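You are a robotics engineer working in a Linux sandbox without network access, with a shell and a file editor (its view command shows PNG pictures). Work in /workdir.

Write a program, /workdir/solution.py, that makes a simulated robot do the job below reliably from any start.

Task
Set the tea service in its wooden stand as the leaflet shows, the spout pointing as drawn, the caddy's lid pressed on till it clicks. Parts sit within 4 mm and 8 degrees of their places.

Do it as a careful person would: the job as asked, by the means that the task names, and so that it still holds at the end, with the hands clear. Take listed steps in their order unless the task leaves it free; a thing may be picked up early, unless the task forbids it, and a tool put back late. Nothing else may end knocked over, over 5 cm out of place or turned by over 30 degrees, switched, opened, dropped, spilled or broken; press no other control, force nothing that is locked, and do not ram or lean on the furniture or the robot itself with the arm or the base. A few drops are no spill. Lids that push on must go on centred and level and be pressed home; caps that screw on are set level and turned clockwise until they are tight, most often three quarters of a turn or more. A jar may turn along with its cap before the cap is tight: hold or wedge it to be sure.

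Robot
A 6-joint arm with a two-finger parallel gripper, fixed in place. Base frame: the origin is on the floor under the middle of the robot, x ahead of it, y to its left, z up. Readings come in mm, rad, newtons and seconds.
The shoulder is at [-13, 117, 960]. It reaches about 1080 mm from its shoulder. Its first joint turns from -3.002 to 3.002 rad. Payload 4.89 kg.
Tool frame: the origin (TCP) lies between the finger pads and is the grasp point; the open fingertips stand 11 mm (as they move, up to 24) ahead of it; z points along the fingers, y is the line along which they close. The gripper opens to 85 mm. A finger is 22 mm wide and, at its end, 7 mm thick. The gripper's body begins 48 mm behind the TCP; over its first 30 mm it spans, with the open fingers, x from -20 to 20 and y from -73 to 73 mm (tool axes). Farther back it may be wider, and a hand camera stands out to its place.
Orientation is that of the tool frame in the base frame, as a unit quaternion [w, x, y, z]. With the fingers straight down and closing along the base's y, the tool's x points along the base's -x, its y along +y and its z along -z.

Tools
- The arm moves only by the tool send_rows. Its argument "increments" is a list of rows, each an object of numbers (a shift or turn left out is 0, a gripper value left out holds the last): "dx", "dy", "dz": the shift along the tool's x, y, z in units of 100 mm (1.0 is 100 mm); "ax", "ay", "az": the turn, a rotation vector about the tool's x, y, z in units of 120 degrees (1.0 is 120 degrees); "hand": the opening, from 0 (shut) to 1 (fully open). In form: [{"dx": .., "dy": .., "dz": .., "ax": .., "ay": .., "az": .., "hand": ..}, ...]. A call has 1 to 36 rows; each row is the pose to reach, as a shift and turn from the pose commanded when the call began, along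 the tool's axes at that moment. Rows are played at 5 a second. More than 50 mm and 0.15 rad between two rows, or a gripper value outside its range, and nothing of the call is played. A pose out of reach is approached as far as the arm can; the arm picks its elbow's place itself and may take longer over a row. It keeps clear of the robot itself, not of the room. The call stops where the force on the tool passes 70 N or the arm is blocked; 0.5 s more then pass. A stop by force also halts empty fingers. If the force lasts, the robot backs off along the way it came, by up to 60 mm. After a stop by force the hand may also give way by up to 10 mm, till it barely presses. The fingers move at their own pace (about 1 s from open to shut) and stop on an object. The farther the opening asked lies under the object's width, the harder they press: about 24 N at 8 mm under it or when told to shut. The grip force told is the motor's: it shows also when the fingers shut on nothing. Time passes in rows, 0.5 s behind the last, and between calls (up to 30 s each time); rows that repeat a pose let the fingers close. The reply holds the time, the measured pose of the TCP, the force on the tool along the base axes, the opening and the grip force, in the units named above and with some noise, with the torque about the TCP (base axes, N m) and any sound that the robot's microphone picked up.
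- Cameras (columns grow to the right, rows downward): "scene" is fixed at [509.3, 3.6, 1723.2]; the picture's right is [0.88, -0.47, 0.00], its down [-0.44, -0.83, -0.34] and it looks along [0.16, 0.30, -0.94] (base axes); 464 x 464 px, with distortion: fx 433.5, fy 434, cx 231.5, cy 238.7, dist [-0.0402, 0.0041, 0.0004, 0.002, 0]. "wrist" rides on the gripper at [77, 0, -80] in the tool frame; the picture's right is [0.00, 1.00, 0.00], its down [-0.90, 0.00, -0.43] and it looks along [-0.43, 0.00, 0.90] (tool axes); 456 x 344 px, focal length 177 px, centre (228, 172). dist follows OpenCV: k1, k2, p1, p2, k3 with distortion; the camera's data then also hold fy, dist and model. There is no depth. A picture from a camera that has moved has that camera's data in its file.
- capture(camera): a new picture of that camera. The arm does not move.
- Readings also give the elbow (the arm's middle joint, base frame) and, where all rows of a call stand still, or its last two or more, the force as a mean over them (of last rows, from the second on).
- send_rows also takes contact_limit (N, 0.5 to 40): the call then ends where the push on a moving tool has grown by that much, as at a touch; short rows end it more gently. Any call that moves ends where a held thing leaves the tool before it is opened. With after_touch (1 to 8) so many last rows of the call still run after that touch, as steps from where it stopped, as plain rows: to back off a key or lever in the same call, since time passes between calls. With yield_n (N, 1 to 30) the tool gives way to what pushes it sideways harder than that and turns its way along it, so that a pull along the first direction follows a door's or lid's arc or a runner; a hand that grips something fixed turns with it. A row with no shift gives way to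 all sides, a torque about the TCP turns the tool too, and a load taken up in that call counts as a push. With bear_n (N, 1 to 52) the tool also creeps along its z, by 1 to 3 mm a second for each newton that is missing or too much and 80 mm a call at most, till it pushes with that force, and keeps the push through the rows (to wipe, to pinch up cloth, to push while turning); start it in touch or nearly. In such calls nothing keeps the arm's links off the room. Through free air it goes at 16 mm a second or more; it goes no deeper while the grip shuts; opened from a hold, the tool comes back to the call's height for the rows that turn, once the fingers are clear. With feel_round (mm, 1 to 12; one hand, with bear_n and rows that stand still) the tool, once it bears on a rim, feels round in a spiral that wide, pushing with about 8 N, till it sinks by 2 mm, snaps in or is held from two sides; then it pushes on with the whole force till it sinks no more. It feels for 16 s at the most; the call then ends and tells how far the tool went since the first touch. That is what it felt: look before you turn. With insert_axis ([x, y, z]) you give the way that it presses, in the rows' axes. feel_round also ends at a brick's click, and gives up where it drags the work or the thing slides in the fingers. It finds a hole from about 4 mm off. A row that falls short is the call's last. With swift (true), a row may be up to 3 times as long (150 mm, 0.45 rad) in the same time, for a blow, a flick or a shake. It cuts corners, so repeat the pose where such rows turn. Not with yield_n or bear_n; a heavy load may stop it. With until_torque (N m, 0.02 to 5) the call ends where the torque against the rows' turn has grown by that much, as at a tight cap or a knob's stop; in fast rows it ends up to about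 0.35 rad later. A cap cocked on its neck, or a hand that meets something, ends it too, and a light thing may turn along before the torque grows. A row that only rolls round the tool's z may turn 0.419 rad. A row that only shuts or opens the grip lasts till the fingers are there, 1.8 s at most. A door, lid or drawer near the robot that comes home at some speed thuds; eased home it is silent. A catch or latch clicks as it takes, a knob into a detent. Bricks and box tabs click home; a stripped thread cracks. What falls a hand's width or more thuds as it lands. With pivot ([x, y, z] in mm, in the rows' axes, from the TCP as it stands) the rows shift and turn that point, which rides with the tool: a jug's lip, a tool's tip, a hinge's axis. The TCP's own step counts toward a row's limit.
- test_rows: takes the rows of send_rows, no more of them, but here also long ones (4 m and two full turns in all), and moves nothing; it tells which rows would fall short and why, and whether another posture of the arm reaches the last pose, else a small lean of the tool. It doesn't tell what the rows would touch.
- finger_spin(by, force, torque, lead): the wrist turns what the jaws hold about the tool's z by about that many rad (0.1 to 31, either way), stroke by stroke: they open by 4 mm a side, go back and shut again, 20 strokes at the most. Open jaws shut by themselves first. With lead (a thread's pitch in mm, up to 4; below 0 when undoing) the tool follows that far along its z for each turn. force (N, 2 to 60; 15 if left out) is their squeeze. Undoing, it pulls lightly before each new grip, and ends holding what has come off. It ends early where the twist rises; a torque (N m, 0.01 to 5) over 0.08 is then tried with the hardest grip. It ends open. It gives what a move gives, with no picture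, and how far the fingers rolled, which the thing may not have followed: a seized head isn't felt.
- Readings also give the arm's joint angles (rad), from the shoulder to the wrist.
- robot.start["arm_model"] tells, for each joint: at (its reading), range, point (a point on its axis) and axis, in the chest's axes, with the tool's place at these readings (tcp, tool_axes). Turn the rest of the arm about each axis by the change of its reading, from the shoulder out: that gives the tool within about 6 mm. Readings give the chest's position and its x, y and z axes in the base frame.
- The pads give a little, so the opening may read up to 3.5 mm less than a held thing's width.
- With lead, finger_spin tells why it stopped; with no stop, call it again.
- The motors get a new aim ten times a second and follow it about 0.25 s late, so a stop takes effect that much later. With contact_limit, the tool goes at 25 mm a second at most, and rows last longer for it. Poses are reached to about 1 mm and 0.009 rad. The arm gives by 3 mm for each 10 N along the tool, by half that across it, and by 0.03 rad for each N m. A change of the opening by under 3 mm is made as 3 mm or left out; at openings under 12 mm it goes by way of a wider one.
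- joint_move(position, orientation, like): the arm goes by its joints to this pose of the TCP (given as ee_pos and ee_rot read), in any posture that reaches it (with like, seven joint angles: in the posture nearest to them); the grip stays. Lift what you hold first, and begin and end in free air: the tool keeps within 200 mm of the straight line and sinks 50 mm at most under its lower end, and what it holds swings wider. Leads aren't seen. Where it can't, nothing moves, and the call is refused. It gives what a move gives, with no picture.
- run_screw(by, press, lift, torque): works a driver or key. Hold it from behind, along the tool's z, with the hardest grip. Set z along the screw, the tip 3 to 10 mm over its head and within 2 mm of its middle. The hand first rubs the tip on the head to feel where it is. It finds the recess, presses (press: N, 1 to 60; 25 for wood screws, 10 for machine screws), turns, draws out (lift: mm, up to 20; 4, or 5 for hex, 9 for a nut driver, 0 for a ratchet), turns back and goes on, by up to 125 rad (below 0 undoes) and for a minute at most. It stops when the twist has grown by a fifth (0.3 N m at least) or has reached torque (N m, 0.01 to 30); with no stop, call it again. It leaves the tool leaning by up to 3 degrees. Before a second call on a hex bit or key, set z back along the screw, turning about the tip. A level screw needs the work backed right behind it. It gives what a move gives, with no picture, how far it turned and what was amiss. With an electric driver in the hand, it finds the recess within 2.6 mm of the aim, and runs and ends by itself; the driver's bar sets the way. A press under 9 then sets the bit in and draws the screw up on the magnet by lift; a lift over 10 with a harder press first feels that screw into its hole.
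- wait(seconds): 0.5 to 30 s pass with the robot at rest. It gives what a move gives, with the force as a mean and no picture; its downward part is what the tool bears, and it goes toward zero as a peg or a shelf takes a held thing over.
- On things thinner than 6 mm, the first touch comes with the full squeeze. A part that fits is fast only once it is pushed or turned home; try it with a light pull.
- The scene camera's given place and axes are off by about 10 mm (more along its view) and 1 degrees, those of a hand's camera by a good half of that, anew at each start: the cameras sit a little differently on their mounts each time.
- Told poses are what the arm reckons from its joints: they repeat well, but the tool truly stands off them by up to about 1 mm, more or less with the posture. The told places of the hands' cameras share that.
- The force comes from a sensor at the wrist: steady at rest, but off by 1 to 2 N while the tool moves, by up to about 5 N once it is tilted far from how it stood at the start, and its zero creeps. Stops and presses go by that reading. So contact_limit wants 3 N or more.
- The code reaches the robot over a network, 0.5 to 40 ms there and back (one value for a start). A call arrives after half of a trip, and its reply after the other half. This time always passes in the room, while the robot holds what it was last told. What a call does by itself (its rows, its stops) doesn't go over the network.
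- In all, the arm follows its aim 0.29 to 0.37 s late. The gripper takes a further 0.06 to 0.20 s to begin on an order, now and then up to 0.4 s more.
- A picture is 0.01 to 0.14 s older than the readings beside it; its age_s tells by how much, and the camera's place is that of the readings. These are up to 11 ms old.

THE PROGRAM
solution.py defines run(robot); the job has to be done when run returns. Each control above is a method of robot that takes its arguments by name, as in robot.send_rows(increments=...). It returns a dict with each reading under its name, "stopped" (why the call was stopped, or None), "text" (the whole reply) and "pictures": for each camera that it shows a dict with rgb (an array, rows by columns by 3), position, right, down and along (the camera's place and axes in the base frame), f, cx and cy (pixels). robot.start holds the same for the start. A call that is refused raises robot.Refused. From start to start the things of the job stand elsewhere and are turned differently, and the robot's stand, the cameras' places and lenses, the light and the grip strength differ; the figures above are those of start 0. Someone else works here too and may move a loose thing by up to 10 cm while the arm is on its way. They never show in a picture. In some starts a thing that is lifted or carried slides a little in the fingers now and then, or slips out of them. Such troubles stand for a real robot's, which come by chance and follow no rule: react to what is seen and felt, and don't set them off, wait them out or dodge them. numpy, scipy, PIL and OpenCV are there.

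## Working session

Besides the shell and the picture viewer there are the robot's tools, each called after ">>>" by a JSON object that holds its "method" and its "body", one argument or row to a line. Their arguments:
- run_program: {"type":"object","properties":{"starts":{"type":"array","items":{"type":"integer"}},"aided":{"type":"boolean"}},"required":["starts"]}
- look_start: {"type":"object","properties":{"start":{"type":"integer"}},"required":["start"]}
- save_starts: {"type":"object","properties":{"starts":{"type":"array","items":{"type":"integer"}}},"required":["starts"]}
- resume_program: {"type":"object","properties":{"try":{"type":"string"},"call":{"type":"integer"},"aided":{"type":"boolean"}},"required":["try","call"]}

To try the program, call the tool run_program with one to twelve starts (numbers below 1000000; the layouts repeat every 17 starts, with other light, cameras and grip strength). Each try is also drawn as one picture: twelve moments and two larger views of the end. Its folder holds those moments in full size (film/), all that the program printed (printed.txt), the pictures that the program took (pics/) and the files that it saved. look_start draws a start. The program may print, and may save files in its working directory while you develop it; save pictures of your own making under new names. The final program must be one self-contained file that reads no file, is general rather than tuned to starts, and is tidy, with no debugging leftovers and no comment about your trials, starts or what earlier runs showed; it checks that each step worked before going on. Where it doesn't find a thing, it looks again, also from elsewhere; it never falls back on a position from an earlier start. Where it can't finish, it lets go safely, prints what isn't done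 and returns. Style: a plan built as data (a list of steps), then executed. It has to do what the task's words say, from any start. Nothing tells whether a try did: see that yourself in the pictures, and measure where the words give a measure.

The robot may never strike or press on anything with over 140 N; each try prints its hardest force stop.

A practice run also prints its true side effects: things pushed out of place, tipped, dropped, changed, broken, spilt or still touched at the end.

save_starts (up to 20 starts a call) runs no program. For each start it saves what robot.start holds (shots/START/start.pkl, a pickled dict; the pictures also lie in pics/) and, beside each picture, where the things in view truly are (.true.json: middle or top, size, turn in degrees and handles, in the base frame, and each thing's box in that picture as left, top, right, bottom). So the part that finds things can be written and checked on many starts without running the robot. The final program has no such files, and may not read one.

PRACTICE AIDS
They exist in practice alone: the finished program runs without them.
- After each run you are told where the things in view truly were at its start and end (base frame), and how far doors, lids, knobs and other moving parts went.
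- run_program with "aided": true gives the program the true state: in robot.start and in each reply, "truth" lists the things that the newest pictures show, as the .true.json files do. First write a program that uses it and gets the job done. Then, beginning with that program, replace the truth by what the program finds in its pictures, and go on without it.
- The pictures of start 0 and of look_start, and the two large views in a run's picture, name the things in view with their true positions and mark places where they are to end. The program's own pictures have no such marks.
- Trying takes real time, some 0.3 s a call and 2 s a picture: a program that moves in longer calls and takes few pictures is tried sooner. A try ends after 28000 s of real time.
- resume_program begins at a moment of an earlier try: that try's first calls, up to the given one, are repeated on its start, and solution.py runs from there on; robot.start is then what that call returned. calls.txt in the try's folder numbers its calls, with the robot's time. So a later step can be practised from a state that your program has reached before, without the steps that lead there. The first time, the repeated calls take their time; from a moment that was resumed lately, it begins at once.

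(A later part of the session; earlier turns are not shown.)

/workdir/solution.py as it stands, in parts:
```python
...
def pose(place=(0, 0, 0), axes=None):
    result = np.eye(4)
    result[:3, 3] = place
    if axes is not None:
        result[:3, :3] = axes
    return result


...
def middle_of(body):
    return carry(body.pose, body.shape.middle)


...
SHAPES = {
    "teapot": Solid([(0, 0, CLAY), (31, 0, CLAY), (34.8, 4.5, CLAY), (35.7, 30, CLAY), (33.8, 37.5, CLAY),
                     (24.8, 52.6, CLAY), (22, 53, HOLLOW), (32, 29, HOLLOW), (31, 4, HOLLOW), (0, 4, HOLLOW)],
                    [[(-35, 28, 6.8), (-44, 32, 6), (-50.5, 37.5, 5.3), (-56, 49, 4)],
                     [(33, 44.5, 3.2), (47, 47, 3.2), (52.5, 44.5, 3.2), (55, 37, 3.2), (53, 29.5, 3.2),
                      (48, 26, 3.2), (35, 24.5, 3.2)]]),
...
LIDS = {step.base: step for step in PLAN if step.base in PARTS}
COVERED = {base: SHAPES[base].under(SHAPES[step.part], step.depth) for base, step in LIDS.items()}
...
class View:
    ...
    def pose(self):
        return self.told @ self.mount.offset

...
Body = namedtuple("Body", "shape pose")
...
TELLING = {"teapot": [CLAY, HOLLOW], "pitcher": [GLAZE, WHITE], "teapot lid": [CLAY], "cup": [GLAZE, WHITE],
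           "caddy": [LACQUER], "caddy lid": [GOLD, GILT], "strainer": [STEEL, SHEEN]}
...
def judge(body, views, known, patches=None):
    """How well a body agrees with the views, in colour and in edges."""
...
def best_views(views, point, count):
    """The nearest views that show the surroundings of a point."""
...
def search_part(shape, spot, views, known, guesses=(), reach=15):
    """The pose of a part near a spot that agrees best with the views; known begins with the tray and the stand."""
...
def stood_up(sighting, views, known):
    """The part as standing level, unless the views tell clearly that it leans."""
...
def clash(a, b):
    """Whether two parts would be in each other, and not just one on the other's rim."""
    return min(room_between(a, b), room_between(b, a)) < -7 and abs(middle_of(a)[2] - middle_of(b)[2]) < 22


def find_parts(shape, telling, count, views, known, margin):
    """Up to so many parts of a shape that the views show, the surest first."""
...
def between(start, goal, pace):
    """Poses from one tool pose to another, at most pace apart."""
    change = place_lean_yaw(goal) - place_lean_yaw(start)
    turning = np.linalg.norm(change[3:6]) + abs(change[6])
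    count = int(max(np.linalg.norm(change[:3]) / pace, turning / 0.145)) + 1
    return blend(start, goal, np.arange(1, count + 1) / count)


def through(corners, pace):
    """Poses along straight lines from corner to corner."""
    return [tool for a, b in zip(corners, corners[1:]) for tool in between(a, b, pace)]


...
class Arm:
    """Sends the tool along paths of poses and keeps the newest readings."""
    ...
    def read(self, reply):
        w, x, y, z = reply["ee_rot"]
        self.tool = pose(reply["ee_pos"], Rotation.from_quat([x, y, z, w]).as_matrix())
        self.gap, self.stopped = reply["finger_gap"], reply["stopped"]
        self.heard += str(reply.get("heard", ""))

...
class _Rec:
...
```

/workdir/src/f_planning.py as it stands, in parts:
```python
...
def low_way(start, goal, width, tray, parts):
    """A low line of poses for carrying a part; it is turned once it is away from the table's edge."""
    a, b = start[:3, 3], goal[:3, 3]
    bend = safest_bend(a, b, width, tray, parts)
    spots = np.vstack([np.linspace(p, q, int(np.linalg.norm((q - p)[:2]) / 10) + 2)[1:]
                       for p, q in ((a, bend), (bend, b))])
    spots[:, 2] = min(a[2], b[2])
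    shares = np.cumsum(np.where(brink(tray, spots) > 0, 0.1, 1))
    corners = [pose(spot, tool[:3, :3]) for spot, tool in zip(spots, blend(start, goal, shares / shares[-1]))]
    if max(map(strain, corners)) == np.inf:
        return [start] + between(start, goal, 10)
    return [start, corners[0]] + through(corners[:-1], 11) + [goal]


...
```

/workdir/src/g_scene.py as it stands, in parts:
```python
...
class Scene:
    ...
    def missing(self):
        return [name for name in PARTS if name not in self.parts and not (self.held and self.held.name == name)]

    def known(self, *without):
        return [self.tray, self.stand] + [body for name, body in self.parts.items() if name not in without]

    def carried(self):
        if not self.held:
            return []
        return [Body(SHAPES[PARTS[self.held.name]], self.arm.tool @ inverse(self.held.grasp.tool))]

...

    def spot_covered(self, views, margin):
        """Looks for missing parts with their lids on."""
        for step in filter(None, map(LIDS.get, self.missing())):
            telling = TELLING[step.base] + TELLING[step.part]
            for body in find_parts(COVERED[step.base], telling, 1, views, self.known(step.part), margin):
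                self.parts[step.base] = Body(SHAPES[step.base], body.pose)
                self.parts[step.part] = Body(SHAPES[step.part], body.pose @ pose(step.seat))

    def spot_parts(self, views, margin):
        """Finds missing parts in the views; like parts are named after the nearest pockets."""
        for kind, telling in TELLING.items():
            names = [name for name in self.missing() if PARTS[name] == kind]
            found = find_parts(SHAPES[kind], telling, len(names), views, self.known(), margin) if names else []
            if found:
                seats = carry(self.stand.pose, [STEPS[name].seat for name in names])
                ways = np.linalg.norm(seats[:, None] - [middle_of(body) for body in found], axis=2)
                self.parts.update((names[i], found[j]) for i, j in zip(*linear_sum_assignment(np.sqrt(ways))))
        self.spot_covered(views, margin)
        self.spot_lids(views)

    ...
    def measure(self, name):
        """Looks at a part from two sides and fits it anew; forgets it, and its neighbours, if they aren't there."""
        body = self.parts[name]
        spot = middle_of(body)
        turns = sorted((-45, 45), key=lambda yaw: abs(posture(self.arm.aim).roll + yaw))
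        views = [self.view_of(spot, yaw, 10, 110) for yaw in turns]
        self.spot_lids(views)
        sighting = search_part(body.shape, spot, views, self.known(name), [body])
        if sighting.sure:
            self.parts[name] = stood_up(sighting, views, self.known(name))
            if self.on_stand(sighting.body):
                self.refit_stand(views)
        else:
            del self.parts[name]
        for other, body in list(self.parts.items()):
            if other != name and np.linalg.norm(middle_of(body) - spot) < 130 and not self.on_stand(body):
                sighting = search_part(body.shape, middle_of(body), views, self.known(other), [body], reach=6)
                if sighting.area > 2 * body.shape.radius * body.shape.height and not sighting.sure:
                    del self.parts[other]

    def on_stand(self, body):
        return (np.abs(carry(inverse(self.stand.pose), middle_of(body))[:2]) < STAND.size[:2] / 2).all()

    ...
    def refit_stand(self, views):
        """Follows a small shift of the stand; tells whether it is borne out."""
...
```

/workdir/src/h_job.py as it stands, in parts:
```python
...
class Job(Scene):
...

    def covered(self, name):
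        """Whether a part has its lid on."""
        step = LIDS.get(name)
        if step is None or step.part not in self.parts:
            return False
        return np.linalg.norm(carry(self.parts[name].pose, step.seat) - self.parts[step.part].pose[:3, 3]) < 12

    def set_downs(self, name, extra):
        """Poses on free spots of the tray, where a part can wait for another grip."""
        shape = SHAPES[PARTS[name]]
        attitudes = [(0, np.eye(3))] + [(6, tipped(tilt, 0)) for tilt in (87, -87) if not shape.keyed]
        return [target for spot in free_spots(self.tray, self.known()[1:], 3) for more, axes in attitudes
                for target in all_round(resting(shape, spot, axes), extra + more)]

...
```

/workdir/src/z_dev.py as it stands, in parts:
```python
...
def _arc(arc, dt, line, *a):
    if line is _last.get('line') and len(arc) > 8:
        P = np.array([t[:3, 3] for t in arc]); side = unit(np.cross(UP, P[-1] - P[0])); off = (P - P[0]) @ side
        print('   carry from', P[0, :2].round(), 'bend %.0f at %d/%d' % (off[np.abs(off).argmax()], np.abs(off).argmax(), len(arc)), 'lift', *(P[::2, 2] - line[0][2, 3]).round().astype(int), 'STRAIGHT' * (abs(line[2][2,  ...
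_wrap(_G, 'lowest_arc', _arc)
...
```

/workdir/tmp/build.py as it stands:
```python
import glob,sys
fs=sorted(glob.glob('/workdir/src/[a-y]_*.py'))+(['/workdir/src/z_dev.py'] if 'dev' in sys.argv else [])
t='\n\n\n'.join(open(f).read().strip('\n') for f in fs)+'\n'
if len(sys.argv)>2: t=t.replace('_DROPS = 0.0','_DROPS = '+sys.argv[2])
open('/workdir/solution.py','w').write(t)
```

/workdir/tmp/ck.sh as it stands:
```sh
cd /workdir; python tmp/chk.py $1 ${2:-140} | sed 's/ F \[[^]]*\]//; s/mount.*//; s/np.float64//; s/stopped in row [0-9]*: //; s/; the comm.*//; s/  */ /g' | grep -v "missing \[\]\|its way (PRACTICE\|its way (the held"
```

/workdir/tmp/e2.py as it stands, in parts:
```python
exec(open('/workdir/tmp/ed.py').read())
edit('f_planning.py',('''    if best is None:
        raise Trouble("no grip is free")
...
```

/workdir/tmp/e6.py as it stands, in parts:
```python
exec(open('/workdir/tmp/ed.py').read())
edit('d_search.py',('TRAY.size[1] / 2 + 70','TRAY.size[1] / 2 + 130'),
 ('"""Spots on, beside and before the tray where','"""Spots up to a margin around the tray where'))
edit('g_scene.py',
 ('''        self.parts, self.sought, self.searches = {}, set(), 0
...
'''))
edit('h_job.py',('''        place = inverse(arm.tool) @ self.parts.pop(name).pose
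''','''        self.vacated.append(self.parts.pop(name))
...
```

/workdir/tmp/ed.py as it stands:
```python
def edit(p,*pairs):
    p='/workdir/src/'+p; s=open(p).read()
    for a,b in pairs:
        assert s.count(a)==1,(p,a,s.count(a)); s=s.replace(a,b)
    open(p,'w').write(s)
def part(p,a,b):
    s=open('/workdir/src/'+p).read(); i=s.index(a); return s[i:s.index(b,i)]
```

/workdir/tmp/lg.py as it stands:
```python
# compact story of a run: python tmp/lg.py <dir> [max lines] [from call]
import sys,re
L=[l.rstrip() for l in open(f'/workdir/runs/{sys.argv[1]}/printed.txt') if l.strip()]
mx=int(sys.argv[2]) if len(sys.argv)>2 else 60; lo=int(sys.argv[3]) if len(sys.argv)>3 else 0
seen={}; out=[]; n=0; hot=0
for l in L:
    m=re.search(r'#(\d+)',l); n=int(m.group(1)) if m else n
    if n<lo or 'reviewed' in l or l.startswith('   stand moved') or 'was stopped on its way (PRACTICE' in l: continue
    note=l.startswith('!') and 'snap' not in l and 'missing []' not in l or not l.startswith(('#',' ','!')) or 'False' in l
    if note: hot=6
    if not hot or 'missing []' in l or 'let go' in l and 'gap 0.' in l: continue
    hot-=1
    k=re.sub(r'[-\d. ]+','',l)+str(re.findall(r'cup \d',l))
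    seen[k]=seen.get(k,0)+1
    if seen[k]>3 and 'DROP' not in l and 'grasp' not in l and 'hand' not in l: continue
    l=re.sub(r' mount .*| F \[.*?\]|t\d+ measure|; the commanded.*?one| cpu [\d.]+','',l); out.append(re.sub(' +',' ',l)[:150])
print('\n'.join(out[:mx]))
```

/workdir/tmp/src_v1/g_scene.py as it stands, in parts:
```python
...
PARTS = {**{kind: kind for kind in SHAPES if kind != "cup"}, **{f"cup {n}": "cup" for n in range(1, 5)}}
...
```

View /workdir/tmp/m.png

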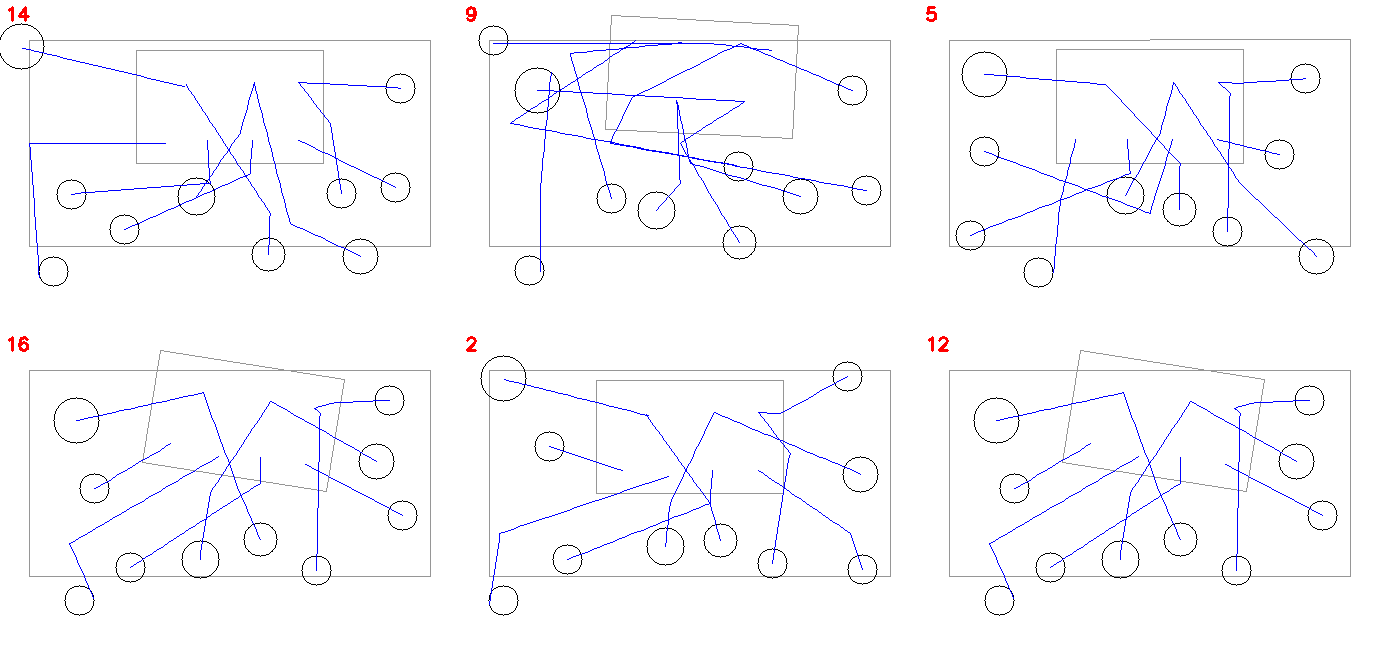

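```bash
cd /workdir && python - <<'E'
exec(open('tmp/ed.py').read())
edit('f_planning.py',
("""    if max(map(strain, corners)) == np.inf:
        return [start] + between(start, goal, 10)
    return [start, corners[0]] + through(corners[:-1], 11) + [goal]
""","""    reachable = max(map(strain, corners)) < np.inf
    return [start] + through([start, *(corners[:-1] if reachable else []), goal], 11)
"""))
edit('z_dev.py',("'STRAIGHT' * (abs(line[2][2, 3] - line[3][2, 3]) > .01)","'STRAIGHT' * int(abs(line[5][2, 3] - line[6][2, 3]) > .01)"))
E
python tmp/build.py dev && cat >> solution.py <<'E'
_init = Arm.__init__
def _i(self, robot):
    _init(self, robot); self.heard = "snap"
Arm.__init__ = _i
E
```

```text
(no output)
```

>>> {"method": "resume_program", "body": {
  "try": "021_start205",
  "call": 175,
  "aided": true
}}

```text
start 205: the program crashed; ended at 416 s after 0 calls; force stops 0; side effects: none; picture: runs/024_start205/film.png
truly, at the start (base frame, mm): wooden tea stand middle [800.0, 248.0, 760.0], turned -90.0 degrees; clay teapot middle [864.0, 542.0, 771.0], turned -90.0 degrees; tea pitcher middle [783.0, 48.0, 775.0], turned -6.0 degrees; tea caddy middle [850.0, 65.0, 775.0], turned -90.0 degrees; small tea cup middle [729.0, 514.0, 763.0], turned -135.0 degrees; small tea cup middle [602.0, 500.0, 763.0], turned -74.0 degrees; small tea cup middle [655.0, 425.0, 763.0], turned -90.0 degrees; small tea cup middle [678.0, 54.0, 763.0], turned -147.0 degrees; teapot lid middle [635.0, 232.0, 758.0], turned 101.0 degrees; tea strainer middle [651.0, 338.0, 758.0], turned 149.0 degrees; caddy lid middle [668.0, 153.0, 753.0], turned -84.0 degrees
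truly, at the end (base frame, mm): wooden tea stand middle [800.0, 248.0, 760.0], turned -90.0 degrees; clay teapot middle [833.0, 314.0, 787.0], turned -90.0 degrees; tea pitcher middle [838.0, 215.0, 796.0], turned -5.0 degrees; tea caddy middle [865.0, 149.0, 799.0], turned -93.0 degrees; small tea cup middle [729.0, 514.0, 763.0], turned -135.0 degrees; small tea cup middle [602.0, 500.0, 763.0], turned -74.0 degrees; small tea cup middle [655.0, 425.0, 763.0], turned -90.0 degrees; small tea cup middle [678.0, 54.0, 763.0], turned -147.0 degrees; teapot lid middle [833.0, 314.0, 820.0], turned 107.0 degrees; tea strainer middle [843.0, 220.0, 821.0], turned 126.0 degrees; caddy lid middle [899.0, 147.0, 799.0], turned -93.0 degrees; tea things board middle [750.0, 280.0, 739.0], turned -90.0 degrees
Traceback (most recent call last):
  File "solution.py", line 1755, in run
    r = _Rec(robot)
  File "solution.py", line 1679, in __init__
    def __init__(s, r): s.r = r; s.start = r.start; s.Refused = r.Refused; s.log = []; s.truth = []; s.n = 0; s.t = 0; s.pics = 0; s.gap = 85; s.rng = np.random.default_rng(int(r.start['pictures']['wrist']['rgb'].sum()))
                                                                                                                                                                                 ~~~~~~~~~~~~~~~~~~~^^^^^^^^^
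KeyError: 'wrist'
```

```bash
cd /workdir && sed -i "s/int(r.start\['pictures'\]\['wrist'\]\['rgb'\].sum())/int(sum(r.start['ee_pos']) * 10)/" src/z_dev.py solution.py
```

```text
(no output)
```

>>> {"method": "resume_program", "body": {
  "try": "021_start205",
  "call": 175,
  "aided": true
}}

```text
start 205: the program ran to its end; ended at 3210 s after 1089 calls; force stops 0; side effects: none; picture: runs/025_start205/film.png
truly, at the start (base frame, mm): wooden tea stand middle [800.0, 248.0, 760.0], turned -90.0 degrees; clay teapot middle [864.0, 542.0, 771.0], turned -90.0 degrees; tea pitcher middle [783.0, 48.0, 775.0], turned -6.0 degrees; tea caddy middle [850.0, 65.0, 775.0], turned -90.0 degrees; small tea cup middle [729.0, 514.0, 763.0], turned -135.0 degrees; small tea cup middle [602.0, 500.0, 763.0], turned -74.0 degrees; small tea cup middle [655.0, 425.0, 763.0], turned -90.0 degrees; small tea cup middle [678.0, 54.0, 763.0], turned -147.0 degrees; teapot lid middle [635.0, 232.0, 758.0], turned 101.0 degrees; tea strainer middle [651.0, 338.0, 758.0], turned 149.0 degrees; caddy lid middle [668.0, 153.0, 753.0], turned -84.0 degrees
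truly, at the end (base frame, mm): wooden tea stand middle [801.0, 248.0, 760.0], turned -90.0 degrees; clay teapot middle [835.0, 314.0, 787.0], turned -90.0 degrees; tea pitcher middle [837.0, 213.0, 791.0], turned 8.0 degrees; tea caddy middle [837.0, 145.0, 802.0], turned -23.0 degrees; small tea cup middle [751.0, 350.0, 779.0], turned -144.0 degrees; small tea cup middle [750.0, 214.0, 779.0], turned -107.0 degrees; small tea cup middle [751.0, 282.0, 779.0], turned -118.0 degrees; small tea cup middle [751.0, 146.0, 779.0], turned -135.0 degrees; teapot lid middle [834.0, 314.0, 820.0], turned 107.0 degrees; tea strainer middle [836.0, 213.0, 817.0], turned 85.0 degrees; tea things board middle [750.0, 280.0, 739.0], turned -90.0 degrees
```

```bash
cd /workdir && grep -v "stand moved\|reviewed\|^ *$" runs/025_start205/printed.txt | grep -n "caddy\|grasp\|in hand\|let go\|search\|^!" | sed 's/ mount.*//; s/ F \[[^]]*\]//; s/  */ /g; s/; the comm.*//' | cut -c1-150 | awk '/caddy/ && !f && NR>3 {f=1} NR<=3 || f' | head -34
```

```text
1:! #44 search cpu 126 missing ['caddy lid']
4: grasp lv 56 w 54 pitch 12 pick lean 5 roll -52 str 733 crowd 10.0 | put lean 12 roll -13 cost 6.2 cpu 2.0
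6:! UNSURE #59 in hand gap 58.0 moved [-19.1 -0. 11. ] turn [ -0. -25.2 -0.1] c0.45 e0.31 err [-192.6 110.9 9.7] truetilt 15
16:#125 t758 measure caddy lid False at [649.7 321.9 758.4] tilt 29 c-0.92 e0.49 
18:! #137 search cpu 8 missing []
20: grasp lv 56 w 54 pitch 12 pick lean 4 roll -40 str 714 crowd 1.6 | put lean 12 roll -57 cost 0.2 cpu 1.1
21:#148 in hand gap 53.2 moved [-0.1 0. 0.2] turn [-0. 0.8 0.3] c0.89 e0.76 err [-0.5 -1.4 0.3] truetilt 0
22:#150 let go off seat [-0.5 -0.4 1. ] gap 53.2
25: grasp lv 25 w 57 pitch 0 pick lean 0 roll 2 str 561 crowd 1.6 | put lean 0 roll 2 cost 0.3 cpu 1.4
27:#167 in hand gap 57.2 moved [ 0.3 0. -0.3] turn [-0. -0.1 -0. ] c0.22 e0.72 err [ 0.3 -0.5 0.6] truetilt 0
28:#169 let go off seat [-0.1 -0.3 -0.3] gap 57.2
30:#179 t874 measure caddy True at [865.7 148.2 798.3] tilt 89 c0.25 e0.78 err [ 0.7 -0.8 -0.7] truetilt 90 
31: grasp lv 50 w 45 pitch 84 pick lean 6 roll 3 str 751 crowd 2.8 | put lean 3 roll -7 cost 12.0 cpu 0.8
33:#186 in hand gap 45.6 moved [ 0.1 0. -0.6] turn [-0. 2.2 0.7] c0.14 e0.77 err [ 0.3 -0.7 -0.4] truetilt 88
34:#188 let go off seat [104.3 -86.2 5.5] gap 45.6
35:#194 t906 measure caddy True at [779.6 38.7 767.7] tilt 90 c0.31 e0.79 err [-0.4 -0.3 0.7] truetilt 89 
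36: grasp lv 50 w 45 pitch 60 pick lean 30 roll -8 str 475 crowd 2.8 | put lean 60 roll 43 cost 4.2 cpu 1.1
38:#201 in hand gap 45.2 moved [ 1.2 -0. -0. ] turn [-0. -0.4 -0. ] c0.36 e0.71 err [-0.5 -1.6 -0.2] truetilt 180
39:#205 in hand gap 45.2 moved [ 1.1 -0.1 -0.4] turn [-0. -1. -0.6] c0.40 e0.68 err [ 0.3 -2.1 -0. ] truetilt 180
40:! #208 {'bear_n': 10, 'feel_round': 5} at [836.9, 137.3, 823.9] gap 45.2 None {'the tool went since the first touch': [-0.1, -1.0, -1.0]}
41:#208 let go off seat [ 0.3 -0.3 10.2] gap 45.2
42:#214 t966 measure caddy True at [835.1 144.3 801.5] tilt 1 c0.42 e0.70 err [ 0.1 0.3 -0.5] truetilt 180 SEAT [ 0.1 -0.4 10.9] yaw 0
43:! #246 search cpu 30 missing ['caddy lid']
44:#250 t1055 measure caddy True at [835.1 144.2 801.7] tilt 1 c0.41 e0.71 err [ 0.1 0.2 -0.3] truetilt 180 SEAT [ 0.1 -0.4 11.1] yaw 0
45: grasp lv 50 w 45 pitch 0 pick lean 0 roll -40 str 686 crowd 1.5 | put lean 0 roll -74 cost 0.1 cpu 0.8
46:#257 in hand gap 45.2 moved [ 1.2 -0. -1.5] turn [-0. -1.8 -0.1] c0.26 e0.67 err [-0.4 0.2 -0.7] truetilt 179
47:#261 in hand gap 45.2 moved [ 1.6 -0. -1.8] turn [-0.1 -1.6 -0.1] c0.27 e0.66 err [-0.3 -0.7 -0.5] truetilt 179
48:! #264 {'bear_n': 10, 'feel_round': 5} at [835.4, 143.2, 825.9] gap 45.2 None {'the tool went since the first touch': [-0.1, 0.0, -1.9]}
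49:#264 let go off seat [ 1.1 -0.1 9.2] gap 45.2
50:#270 t1107 measure caddy True at [835.6 144.7 801.8] tilt 0 c0.41 e0.70 err [-0.4 -0.3 -0.2] truetilt 180 SEAT [-0.3 0.1 11.2] yaw 0
51: grasp lv 50 w 45 pitch 0 pick lean 0 roll -49 str 686 crowd 1.5 | put lean 0 roll -74 cost 0.1 cpu 0.9
52:#277 in hand gap 45.6 moved [ 1.4 -0. -1.3] turn [-0. -1.5 -0. ] c0.24 e0.67 err [-0.4 -0.5 -0.8] truetilt 180
53:#281 in hand gap 45.6 moved [ 0.6 -0. -1.7] turn [ 0. -2.3 0. ] c0.24 e0.70 err [ 0.3 -0.2 -0.6] truetilt 180
54:! #284 {'bear_n': 10, 'feel_round': 5} at [836.9, 140.6, 826.1] gap 46.0 None {'the tool went since the first touch': [1.4, -3.5, -1.8]}
```

```bash
cd /workdir && grep -v "stand moved\|reviewed\|^ *$" runs/025_start205/printed.txt | sed 's/ mount.*//; s/ F \[[^]]*\]//; s/  */ /g; s/; the comm.*//' | cut -c1-140 | sed -n '2,3p;7,15p'
```

```text
#48 t554 measure teapot True at [833. 313.7 788.7] tilt 6 c0.58 e0.66 err [-0. -0.3 1.7] truetilt 0 SEAT [-0.3 0.1 2.6] yaw -0
#52 t563 measure pitcher True at [837.8 215.5 801.4] tilt 16 c0.50 e0.67 err [-0.2 0.5 5.4] truetilt 16 SEAT [ 1.8 -3.9 11.8] yaw 0
#61 let go off seat [-113.9 -191.2 -28.3] gap 58.0
#67 t598 measure pitcher False at [640.6 328.8 780.3] tilt 18 c0.16 e0.44 err [-197.4 113.8 -15.7] truetilt 15 
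! #91 search cpu 54 missing []
#95 t694 measure pitcher True at [838.3 214.8 797.3] tilt 170 c0.47 e0.79 err [ 0.3 -0.2 1.3] truetilt 15 
#99 t701 measure strainer False at [841.6 224.5 911.9] tilt 81 c0.18 e0.38 
! #107 search cpu 8 missing []
#111 t728 measure strainer True at [646.5 328.3 780.5] tilt 172 c0.84 e0.72 err [ 1.5 1.3 22.5] truetilt 0 
 grasp lv 25 w 57 pitch 132 pick lean 44 roll 17 str 449 crowd 2.2 | put lean 45 roll 5 cost 8.4 cpu 2.9
pitcher: it has moved
```

```bash
cd /workdir && python - <<'E'
exec(open('tmp/ed.py').read())
cov=part('h_job.py','    def covered(self','    def set_downs')
edit('h_job.py',(cov,''))
edit('g_scene.py',
("    def carried(self):",cov+'''    def note(self, name, body):
        """Records a part's pose; one that was fitted with its lid on tells the lid's pose too."""
        self.parts[name] = Body(SHAPES[PARTS[name]], body.pose)
        if body.shape is COVERED.get(name):
            step = LIDS[name]
            self.parts[step.part] = Body(SHAPES[step.part], body.pose @ pose(step.seat))

    def carried(self):'''),
(part('g_scene.py','    def spot_covered','    def spot_parts'),'''    def spot_covered(self, views, margin):
        """Looks for missing lids together with their parts, wherever the two stand or lie."""
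        for base, step in LIDS.items():
            if step.part in self.missing():
                others, bare = self.known(base), self.parts.get(base)
                for body in find_parts(COVERED[base], TELLING[base] + TELLING[step.part], 1, views, others, margin):
                    near = best_views(views, middle_of(body), 4)
                    if not bare or clash(body, bare) and judge(body, near, others).gain > judge(bare, near, others).gain:
                        self.note(base, body)

'''.replace("""                    if not bare or clash(body, bare) and judge(body, near, others).gain > judge(bare, near, others).gain:
                        self.note(base, body)
""","""                    to_beat = judge(bare, near, others).gain if bare else 0
                    if (not bare or clash(body, bare)) and judge(body, near, others).gain > to_beat:
                        self.note(base, body)
""")),
(part('g_scene.py','        sighting = search_part(body.shape, spot, views, self.known(name), [body])','        for other, body in'),'''        group = [name]
        if self.covered(name):
            group, body = [name, LIDS[name].part], Body(COVERED[name], body.pose)
        sighting = search_part(body.shape, spot, views, self.known(*group), [body])
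        if sighting.sure:
            self.note(name, stood_up(sighting, views, self.known(*group)))
            if self.on_stand(sighting.body):
                self.refit_stand(views)
        else:
            self.parts = {other: body for other, body in self.parts.items() if other not in group}
'''),
("if other != name and np.linalg.norm(middle_of(body) - spot) < 130","if other not in group and np.linalg.norm(middle_of(body) - spot) < 130"))
E
awk 'length>120 {print FILENAME": "FNR": "length}' src/[a-y]*.py; python tmp/build.py dev && cat >> solution.py <<'E'
_init = Arm.__init__
def _i(self, robot):
    _init(self, robot); self.heard = "snap"
Arm.__init__ = _i
_ga = _Rec.__getattr__
def _g2(s, k):
    if s.n > 330: raise RuntimeError('enough')
    return _ga(s, k)
_Rec.__getattr__ = _g2
E
sed -n '/def measure/,/def on_stand/p' src/g_scene.py | head -16
```

```text
    def measure(self, name):
        """Looks at a part from two sides and fits it anew; forgets it, and its neighbours, if they aren't there."""
        body = self.parts[name]
        spot = middle_of(body)
        turns = sorted((-45, 45), key=lambda yaw: abs(posture(self.arm.aim).roll + yaw))
        views = [self.view_of(spot, yaw, 10, 110) for yaw in turns]
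        self.spot_lids(views)
        group = [name]
        if self.covered(name):
            group, body = [name, LIDS[name].part], Body(COVERED[name], body.pose)
        sighting = search_part(body.shape, spot, views, self.known(*group), [body])
        if sighting.sure:
            self.note(name, stood_up(sighting, views, self.known(*group)))
            if self.on_stand(sighting.body):
                self.refit_stand(views)
        else:
```

>>> {"method": "resume_program", "body": {
  "try": "021_start205",
  "call": 175,
  "aided": true
}}

```text
start 205: the program ran to its end; ended at 1254 s after 331 calls; force stops 0; side effects: tea cup2 is still touched; picture: runs/026_start205/film.png
truly, at the start (base frame, mm): wooden tea stand middle [800.0, 248.0, 760.0], turned -90.0 degrees; clay teapot middle [864.0, 542.0, 771.0], turned -90.0 degrees; tea pitcher middle [783.0, 48.0, 775.0], turned -6.0 degrees; tea caddy middle [850.0, 65.0, 775.0], turned -90.0 degrees; small tea cup middle [729.0, 514.0, 763.0], turned -135.0 degrees; small tea cup middle [602.0, 500.0, 763.0], turned -74.0 degrees; small tea cup middle [655.0, 425.0, 763.0], turned -90.0 degrees; small tea cup middle [678.0, 54.0, 763.0], turned -147.0 degrees; teapot lid middle [635.0, 232.0, 758.0], turned 101.0 degrees; tea strainer middle [651.0, 338.0, 758.0], turned 149.0 degrees; caddy lid middle [668.0, 153.0, 753.0], turned -84.0 degrees
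truly, at the end (base frame, mm): wooden tea stand middle [800.0, 248.0, 760.0], turned -90.0 degrees; clay teapot middle [833.0, 314.0, 787.0], turned -90.0 degrees; tea pitcher middle [836.0, 212.0, 791.0], turned 8.0 degrees; tea caddy middle [837.0, 146.0, 791.0], turned -104.0 degrees; small tea cup middle [751.0, 351.0, 779.0], turned -145.0 degrees; small tea cup middle [602.0, 500.0, 763.0], turned -74.0 degrees; small tea cup middle [655.0, 425.0, 763.0], turned -90.0 degrees; teapot lid middle [833.0, 314.0, 820.0], turned 107.0 degrees; tea strainer middle [837.0, 211.0, 817.0], turned 36.0 degrees; caddy lid middle [837.0, 146.0, 824.0], turned -40.0 degrees; tea things board middle [750.0, 280.0, 739.0], turned -90.0 degrees; tea service leaflet middle [1063.0, 336.0, 868.0], turned -88.0 degrees
```

```bash
cd /workdir && grep -v "stand moved\|reviewed\|^ *$\|carry" runs/026_start205/printed.txt | sed 's/ mount.*//; s/ F \[[^]]*\]//; s/  */ /g; s/; the comm.*//' | grep "measure\|^[a-z]\|^!" | cut -c1-120 | head -26; python tmp/build.py dev 0.25
```

```text
! #20 search cpu 149 missing []
#24 t495 measure teapot True at [833.1 313.5 787.4] tilt 1 c0.81 e0.73 err [ 0.1 -0.5 0.4] truetilt 0 SEAT [-0. 0.2 1.1]
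#28 t504 measure pitcher True at [837.3 214.9 799.8] tilt 12 c0.71 e0.68 err [-0.7 -0.1 3.8] truetilt 16 SEAT [ 1.1 -3.3
! UNSURE #35 in hand gap 57.6 moved [-25.6 -0. -11.6] turn [ 0.1 -27.2 0.3] c0.45 e0.41 err [-192.8 110.6 9.2] truetilt 
#43 t538 measure pitcher False at [633.2 332.1 774.6] tilt 88 c-0.30 e0.37 err [-204.8 117.1 -21.4] truetilt 15 
! #75 search cpu 36 missing ['pitcher']
pitcher: it is not to be seen
#87 t643 measure strainer True at [840.9 220.2 804.5] tilt 14 c0.63 e0.57 
#91 t651 measure caddy lid True at [897.8 146.5 798.3] tilt 91 c0.22 e0.85 err [-1.2 -0.5 -0.7] truetilt 90 
! #123 search cpu 37 missing ['pitcher']
pitcher: it is not to be seen
#135 t756 measure strainer True at [838.9 218.6 810.7] tilt 18 c0.58 e0.57 
#139 t764 measure caddy lid True at [896.5 146.5 799. ] tilt 95 c0.20 e0.84 err [-2.5 -0.5 -0. ] truetilt 90 
! #171 search cpu 40 missing ['pitcher']
pitcher: it is not to be seen
#183 t872 measure strainer False at [838.3 218.7 811.9] tilt 20 c0.57 e0.56 
#187 t879 measure caddy lid True at [897.3 146.4 798.9] tilt 92 c0.21 e0.85 err [-1.7 -0.6 -0.1] truetilt 90 
! #195 search cpu 17 missing []
#199 t918 measure pitcher True at [837.5 214.6 796.6] tilt 15 c0.93 e0.79 err [-0.5 -0.4 0.6] truetilt 15 SEAT [ 3.6 -2.
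#214 t948 measure pitcher True at [836.3 211.5 791.4] tilt 1 c0.92 e0.79 err [ 0.3 -0.5 0.4] truetilt 0 SEAT [-0. 0.6 0.
#218 t957 measure strainer True at [626.7 330.1 764. ] tilt 56 c0.57 e0.69 err [-0.3 0.1 -1. ] truetilt 56 
#233 t994 measure strainer True at [836.2 210.6 818. ] tilt 1 c0.32 e0.76 err [-0.8 -0.4 1. ] truetilt 0 SEAT [-0.3 -0.9
#237 t1001 measure caddy True at [865.3 148.4 798.1] tilt 89 c0.27 e0.78 err [ 0.3 -0.6 -0.9] truetilt 90 
! #256 search cpu 8 missing []
#260 t1052 measure caddy True at [781.3 40.8 767.9] tilt 89 c0.28 e0.80 err [-0.7 -0.2 0.9] truetilt 89 
#275 t1089 measure caddy False at [836.3 145.1 802.4] tilt 179 c0.05 e0.80 err [-0.7 -0.9 11.4] truetilt 0 
```

>>> {"method": "run_program", "body": {
  "starts": [218,213,209,169,166],
  "aided": true
}}

```text
start 218: the program ran to its end; ended at 631 s after 282 calls; force stops 0; side effects: none; picture: runs/027_start218/film.png
truly, at the start (base frame, mm): wooden tea stand middle [705.0, 330.0, 760.0], turned -90.0 degrees; clay teapot middle [796.0, 642.0, 768.0], turned -36.0 degrees; tea pitcher middle [481.0, 135.0, 772.0], turned 50.0 degrees; tea caddy middle [733.0, 74.0, 775.0], turned -89.0 degrees; small tea cup middle [458.0, 594.0, 756.0], turned 111.0 degrees; small tea cup middle [574.0, 568.0, 763.0], turned -173.0 degrees; small tea cup middle [521.0, 488.0, 763.0], turned -160.0 degrees; small tea cup middle [584.0, 82.0, 763.0], turned 46.0 degrees; teapot lid middle [483.0, 272.0, 755.0], turned -70.0 degrees; tea strainer middle [570.0, 380.0, 758.0], turned 108.0 degrees; caddy lid middle [575.0, 163.0, 753.0], turned 26.0 degrees; tea things board middle [650.0, 330.0, 739.0], turned -90.0 degrees
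truly, at the end (base frame, mm): wooden tea stand middle [705.0, 330.0, 760.0], turned -90.0 degrees; clay teapot middle [738.0, 395.0, 787.0], turned -90.0 degrees; tea pitcher middle [741.0, 294.0, 791.0], turned 61.0 degrees; tea caddy middle [742.0, 227.0, 791.0], turned -52.0 degrees; small tea cup middle [656.0, 296.0, 779.0], turned -169.0 degrees; small tea cup middle [656.0, 431.0, 779.0], turned 174.0 degrees; small tea cup middle [655.0, 364.0, 779.0], turned -160.0 degrees; small tea cup middle [655.0, 228.0, 779.0], turned 61.0 degrees; teapot lid middle [738.0, 395.0, 820.0], turned -66.0 degrees; tea strainer middle [742.0, 293.0, 817.0], turned 101.0 degrees; caddy lid middle [742.0, 227.0, 824.0], turned 5.0 degrees; tea things board middle [650.0, 330.0, 739.0], turned -90.0 degrees

start 213: the program ran to its end; ended at 852 s after 377 calls; force stops 0; side effects: none; picture: runs/027_start213/film.png
truly, at the start (base frame, mm): wooden tea stand middle [799.0, 212.0, 760.0], turned 87.0 degrees; clay teapot middle [780.0, 459.0, 771.0], turned -90.0 degrees; tea pitcher middle [621.0, 64.0, 775.0], turned -168.0 degrees; tea caddy middle [779.0, -14.0, 775.0], turned 88.0 degrees; small tea cup middle [854.0, 525.0, 763.0], turned -171.0 degrees; small tea cup middle [509.0, 471.0, 756.0], turned -92.0 degrees; small tea cup middle [618.0, 348.0, 763.0], turned -90.0 degrees; small tea cup middle [629.0, -34.0, 763.0], turned -50.0 degrees; teapot lid middle [551.0, 156.0, 758.0], turned 122.0 degrees; tea strainer middle [600.0, 280.0, 758.0], turned -90.0 degrees; caddy lid middle [666.0, 157.0, 753.0], turned 83.0 degrees; tea things board middle [700.0, 230.0, 739.0], turned -90.0 degrees
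truly, at the end (base frame, mm): wooden tea stand middle [799.0, 212.0, 760.0], turned 87.0 degrees; clay teapot middle [762.0, 148.0, 787.0], turned 84.0 degrees; tea pitcher middle [765.0, 250.0, 791.0], turned -144.0 degrees; tea caddy middle [768.0, 317.0, 791.0], turned 91.0 degrees; small tea cup middle [854.0, 311.0, 779.0], turned -178.0 degrees; small tea cup middle [846.0, 175.0, 779.0], turned -152.0 degrees; small tea cup middle [851.0, 242.0, 779.0], turned -80.0 degrees; small tea cup middle [844.0, 107.0, 779.0], turned -35.0 degrees; teapot lid middle [762.0, 147.0, 820.0], turned 109.0 degrees; tea strainer middle [765.0, 249.0, 817.0], turned -99.0 degrees; caddy lid middle [768.0, 317.0, 824.0], turned 106.0 degrees; tea things board middle [700.0, 230.0, 739.0], turned -90.0 degrees

start 209: the program ran to its end; ended at 968 s after 470 calls; force stops 0; side effects: none; picture: runs/027_start209/film.png
truly, at the start (base frame, mm): wooden tea stand middle [818.0, 70.0, 760.0], turned -88.0 degrees; clay teapot middle [858.0, 320.0, 771.0], turned -167.0 degrees; tea pitcher middle [602.0, -188.0, 772.0], turned 173.0 degrees; tea caddy middle [868.0, -162.0, 775.0], turned 39.0 degrees; small tea cup middle [564.0, 228.0, 756.0], turned -84.0 degrees; small tea cup middle [616.0, 333.0, 763.0], turned -124.0 degrees; small tea cup middle [742.0, 316.0, 763.0], turned -163.0 degrees; small tea cup middle [753.0, -127.0, 763.0], turned 23.0 degrees; teapot lid middle [665.0, 20.0, 758.0], turned -88.0 degrees; tea strainer middle [683.0, 102.0, 758.0], turned -70.0 degrees; caddy lid middle [635.0, -53.0, 753.0], turned 89.0 degrees
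truly, at the end (base frame, mm): wooden tea stand middle [818.0, 70.0, 760.0], turned -88.0 degrees; clay teapot middle [849.0, 137.0, 787.0], turned -85.0 degrees; tea pitcher middle [856.0, 35.0, 791.0], turned 171.0 degrees; tea caddy middle [858.0, -32.0, 791.0], turned 36.0 degrees; small tea cup middle [770.0, 35.0, 779.0], turned 148.0 degrees; small tea cup middle [767.0, 102.0, 779.0], turned -120.0 degrees; small tea cup middle [764.0, 170.0, 779.0], turned -177.0 degrees; small tea cup middle [772.0, -33.0, 779.0], turned 26.0 degrees; teapot lid middle [848.0, 137.0, 820.0], turned -80.0 degrees; tea strainer middle [646.0, 83.0, 758.0], turned -102.0 degrees; caddy lid middle [858.0, -32.0, 824.0], turned 79.0 degrees

start 169: the program ran to its end; ended at 644 s after 284 calls; force stops 0; side effects: none; picture: runs/027_start169/film.png
truly, at the start (base frame, mm): wooden tea stand middle [805.0, 330.0, 760.0], turned -90.0 degrees; clay teapot middle [830.0, 559.0, 771.0], turned -90.0 degrees; tea pitcher middle [828.0, 73.0, 775.0], turned -35.0 degrees; tea caddy middle [681.0, 138.0, 775.0], turned 117.0 degrees; small tea cup middle [681.0, 544.0, 763.0], turned -69.0 degrees; small tea cup middle [560.0, 573.0, 756.0], turned 87.0 degrees; small tea cup middle [598.0, 469.0, 763.0], turned -137.0 degrees; small tea cup middle [560.0, 110.0, 756.0], turned -85.0 degrees; teapot lid middle [663.0, 289.0, 758.0], turned -59.0 degrees; tea strainer middle [597.0, 380.0, 758.0], turned 52.0 degrees; caddy lid middle [598.0, 199.0, 753.0], turned -59.0 degrees
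truly, at the end (base frame, mm): wooden tea stand middle [805.0, 330.0, 760.0], turned -90.0 degrees; clay teapot middle [838.0, 396.0, 787.0], turned -90.0 degrees; tea pitcher middle [841.0, 294.0, 791.0], turned -18.0 degrees; tea caddy middle [841.0, 227.0, 791.0], turned 149.0 degrees; small tea cup middle [755.0, 433.0, 779.0], turned -84.0 degrees; small tea cup middle [755.0, 296.0, 779.0], turned -74.0 degrees; small tea cup middle [754.0, 364.0, 779.0], turned -161.0 degrees; small tea cup middle [756.0, 229.0, 779.0], turned -148.0 degrees; teapot lid middle [838.0, 397.0, 820.0], turned -55.0 degrees; tea strainer middle [841.0, 295.0, 817.0], turned 7.0 degrees; caddy lid middle [841.0, 227.0, 824.0], turned -41.0 degrees

start 166: the program ran to its end; ended at 823 s after 383 calls; force stops 0; side effects: none; picture: runs/027_start166/film.png
truly, at the start (base frame, mm): wooden tea stand middle [825.0, 210.0, 760.0], turned 99.0 degrees; clay teapot middle [908.0, 478.0, 771.0], turned 164.0 degrees; tea pitcher middle [626.0, 32.0, 775.0], turned 174.0 degrees; tea caddy middle [886.0, 9.0, 775.0], turned -57.0 degrees; small tea cup middle [788.0, 402.0, 763.0], turned 92.0 degrees; small tea cup middle [615.0, 485.0, 763.0], turned -15.0 degrees; small tea cup middle [671.0, 375.0, 763.0], turned 88.0 degrees; small tea cup middle [589.0, -39.0, 759.0], turned -165.0 degrees; teapot lid middle [662.0, 187.0, 758.0], turned -122.0 degrees; tea strainer middle [582.0, 316.0, 755.0], turned -165.0 degrees; caddy lid middle [619.0, 105.0, 753.0], turned 62.0 degrees
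truly, at the end (base frame, mm): wooden tea stand middle [825.0, 210.0, 760.0], turned 99.0 degrees; clay teapot middle [803.0, 140.0, 787.0], turned 99.0 degrees; tea pitcher middle [784.0, 239.0, 791.0], turned -105.0 degrees; tea caddy middle [772.0, 306.0, 791.0], turned -58.0 degrees; small tea cup middle [858.0, 319.0, 779.0], turned -61.0 degrees; small tea cup middle [879.0, 184.0, 779.0], turned -36.0 degrees; small tea cup middle [869.0, 252.0, 779.0], turned 98.0 degrees; small tea cup middle [891.0, 118.0, 779.0], turned -160.0 degrees; teapot lid middle [803.0, 139.0, 820.0], turned -125.0 degrees; tea strainer middle [783.0, 239.0, 817.0], turned 145.0 degrees; caddy lid middle [772.0, 306.0, 824.0], turned 34.0 degrees
```

```bash
cd /workdir && ls && ls tmp | head -80 && wc -l src/*.py && python tmp/lg.py 027_start209 200
```

```text
pics
runs
shots
solution.py
src
start0
tmp
R0.pkl
R1.pkl
base.py
build.py
c1.py
cache
calls.py
chk.py
ck.sh
collect.py
colors.npy
data.py
dev.py
e1.py
e2.py
e3.py
e4.py
e5.py
e6.py
ed.py
fallback_final1.py
fallback_final2.py
g1.py
g10.py
g11.py
g11s.py
g12.py
g13.py
g2.py
g3.py
g4.py
g5.py
g6.py
g6s.py
g7.py
g7s.py
g8.py
g9.py
g9_new.txt
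g9_old.txt
g9s.py
hd.py
l.png
lg.py
m.png
m0.png
m1.png
m2.png
mkhand.py
mont.py
o0
o1
o1.txt
pm.py
q1.py
q2.py
q3.py
r0.pkl
r1.pkl
r2.py
rect.py
replay.py
src_v1
src_v2
src_v3
stat.py
t1.py
t2.py
t3.py
t4.py
t5.py
t6.py
t7.py
t8.py
t9.py
v.png
ways.py
  106 src/a_geometry.py
  221 src/b_shapes.py
   30 src/b_the_plan.py
  222 src/c_vision.py
  296 src/d_search.py
  145 src/e_arm.py
  188 src/f_planning.py
  228 src/g_scene.py
  237 src/h_job.py
   88 src/z_dev.py
 1761 total
! #68 {} at [666.2, -123.2, 839.4] gap 0.0 PRACTICE DROP
#82 cup 3 True at [565. 227.4 755.9] tilt 87 c0.94 e0.79 err [ 1. -0.6 -0.1] truetilt 86
#94 pitcher True at [ 681.7 -120.1 774.5] tilt 0 c0.84 e0.78 err [-0.3 -1.1 -0.5] truetilt 0
 grasp lv 56 w 54 pitch 0 pick lean 0 roll 4 str 526 crowd 1.6 | put lean 0 roll 21 cost 0.0
 carry from [ 682. -120.] bend 20 at 6/30 lift 24 48 54 54 54 54 54 54 54 54 54 48 51 52 52
! #100 {} at [855.4, 32.9, 853.9] gap 0.0 PRACTICE DROP
#114 cup 3 True at [564.7 227.1 756.5] tilt 87 c0.93 e0.77 err [ 0.7 -0.9 0.5] truetilt 86
#126 pitcher True at [855.8 33.2 791.4] tilt 0 c0.90 e0.80 err [-0.2 -1.8 0.4] truetilt 0 SEAT [ 1. -0.1 0.9] yaw 0
#130 strainer True at [683.3 101. 758.3] tilt 1 c0.89 e0.75 err [ 0.3 -1. 0.3] truetilt 0
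 grasp lv 25 w 57 pitch 0 pick lean 0 roll -5 str 521 crowd 1.6 | put lean 0 roll -8 cost 0.3
 carry from [683. 101.] bend -10 at 11/28 lift 42 48 48 48 48 72 96 96 96 100 100 100 100 100
! #136 {} at [718.2, 83.5, 831.2] gap 0.0 PRACTICE DROP
#150 cup 3 True at [564.7 227. 756.1] tilt 87 c0.93 e0.78 err [ 0.7 -1. 0.1] truetilt 86
#162 strainer True at [646.1 81.3 758.9] tilt 180 c0.75 e0.80 err [ 0.1 -1.7 0.9] truetilt 180
strainer: no grip is free
#178 strainer True at [646. 81.5 758.6] tilt 180 c0.76 e0.80 err [ 0. -1.5 0.6] truetilt 180
strainer: no grip is free
strainer: no grip is free
#226 caddy True at [ 868.2 -163.7 774. ] tilt 0 c0.55 e0.81 err [ 0.2 -1.7 -1. ] truetilt 0
 grasp lv 50 w 45 pitch 0 pick lean 0 roll 18 str 718 crowd 1.5 | put lean 0 roll 31 cost 0.0
 carry from [ 868. -164.] bend 2 at 12/19 lift 18 24 48 54 54 54 54 54 52 52
#233 in hand gap 45.2 moved [-0.1 -0. -0.7] turn [-0. -0.4 -0. ] c0.40 e0.81 err [ 0.3 -1.1 -1.2] truetilt 0
Not done: strainer
calls 464 pics 175 robot time 968.2
```

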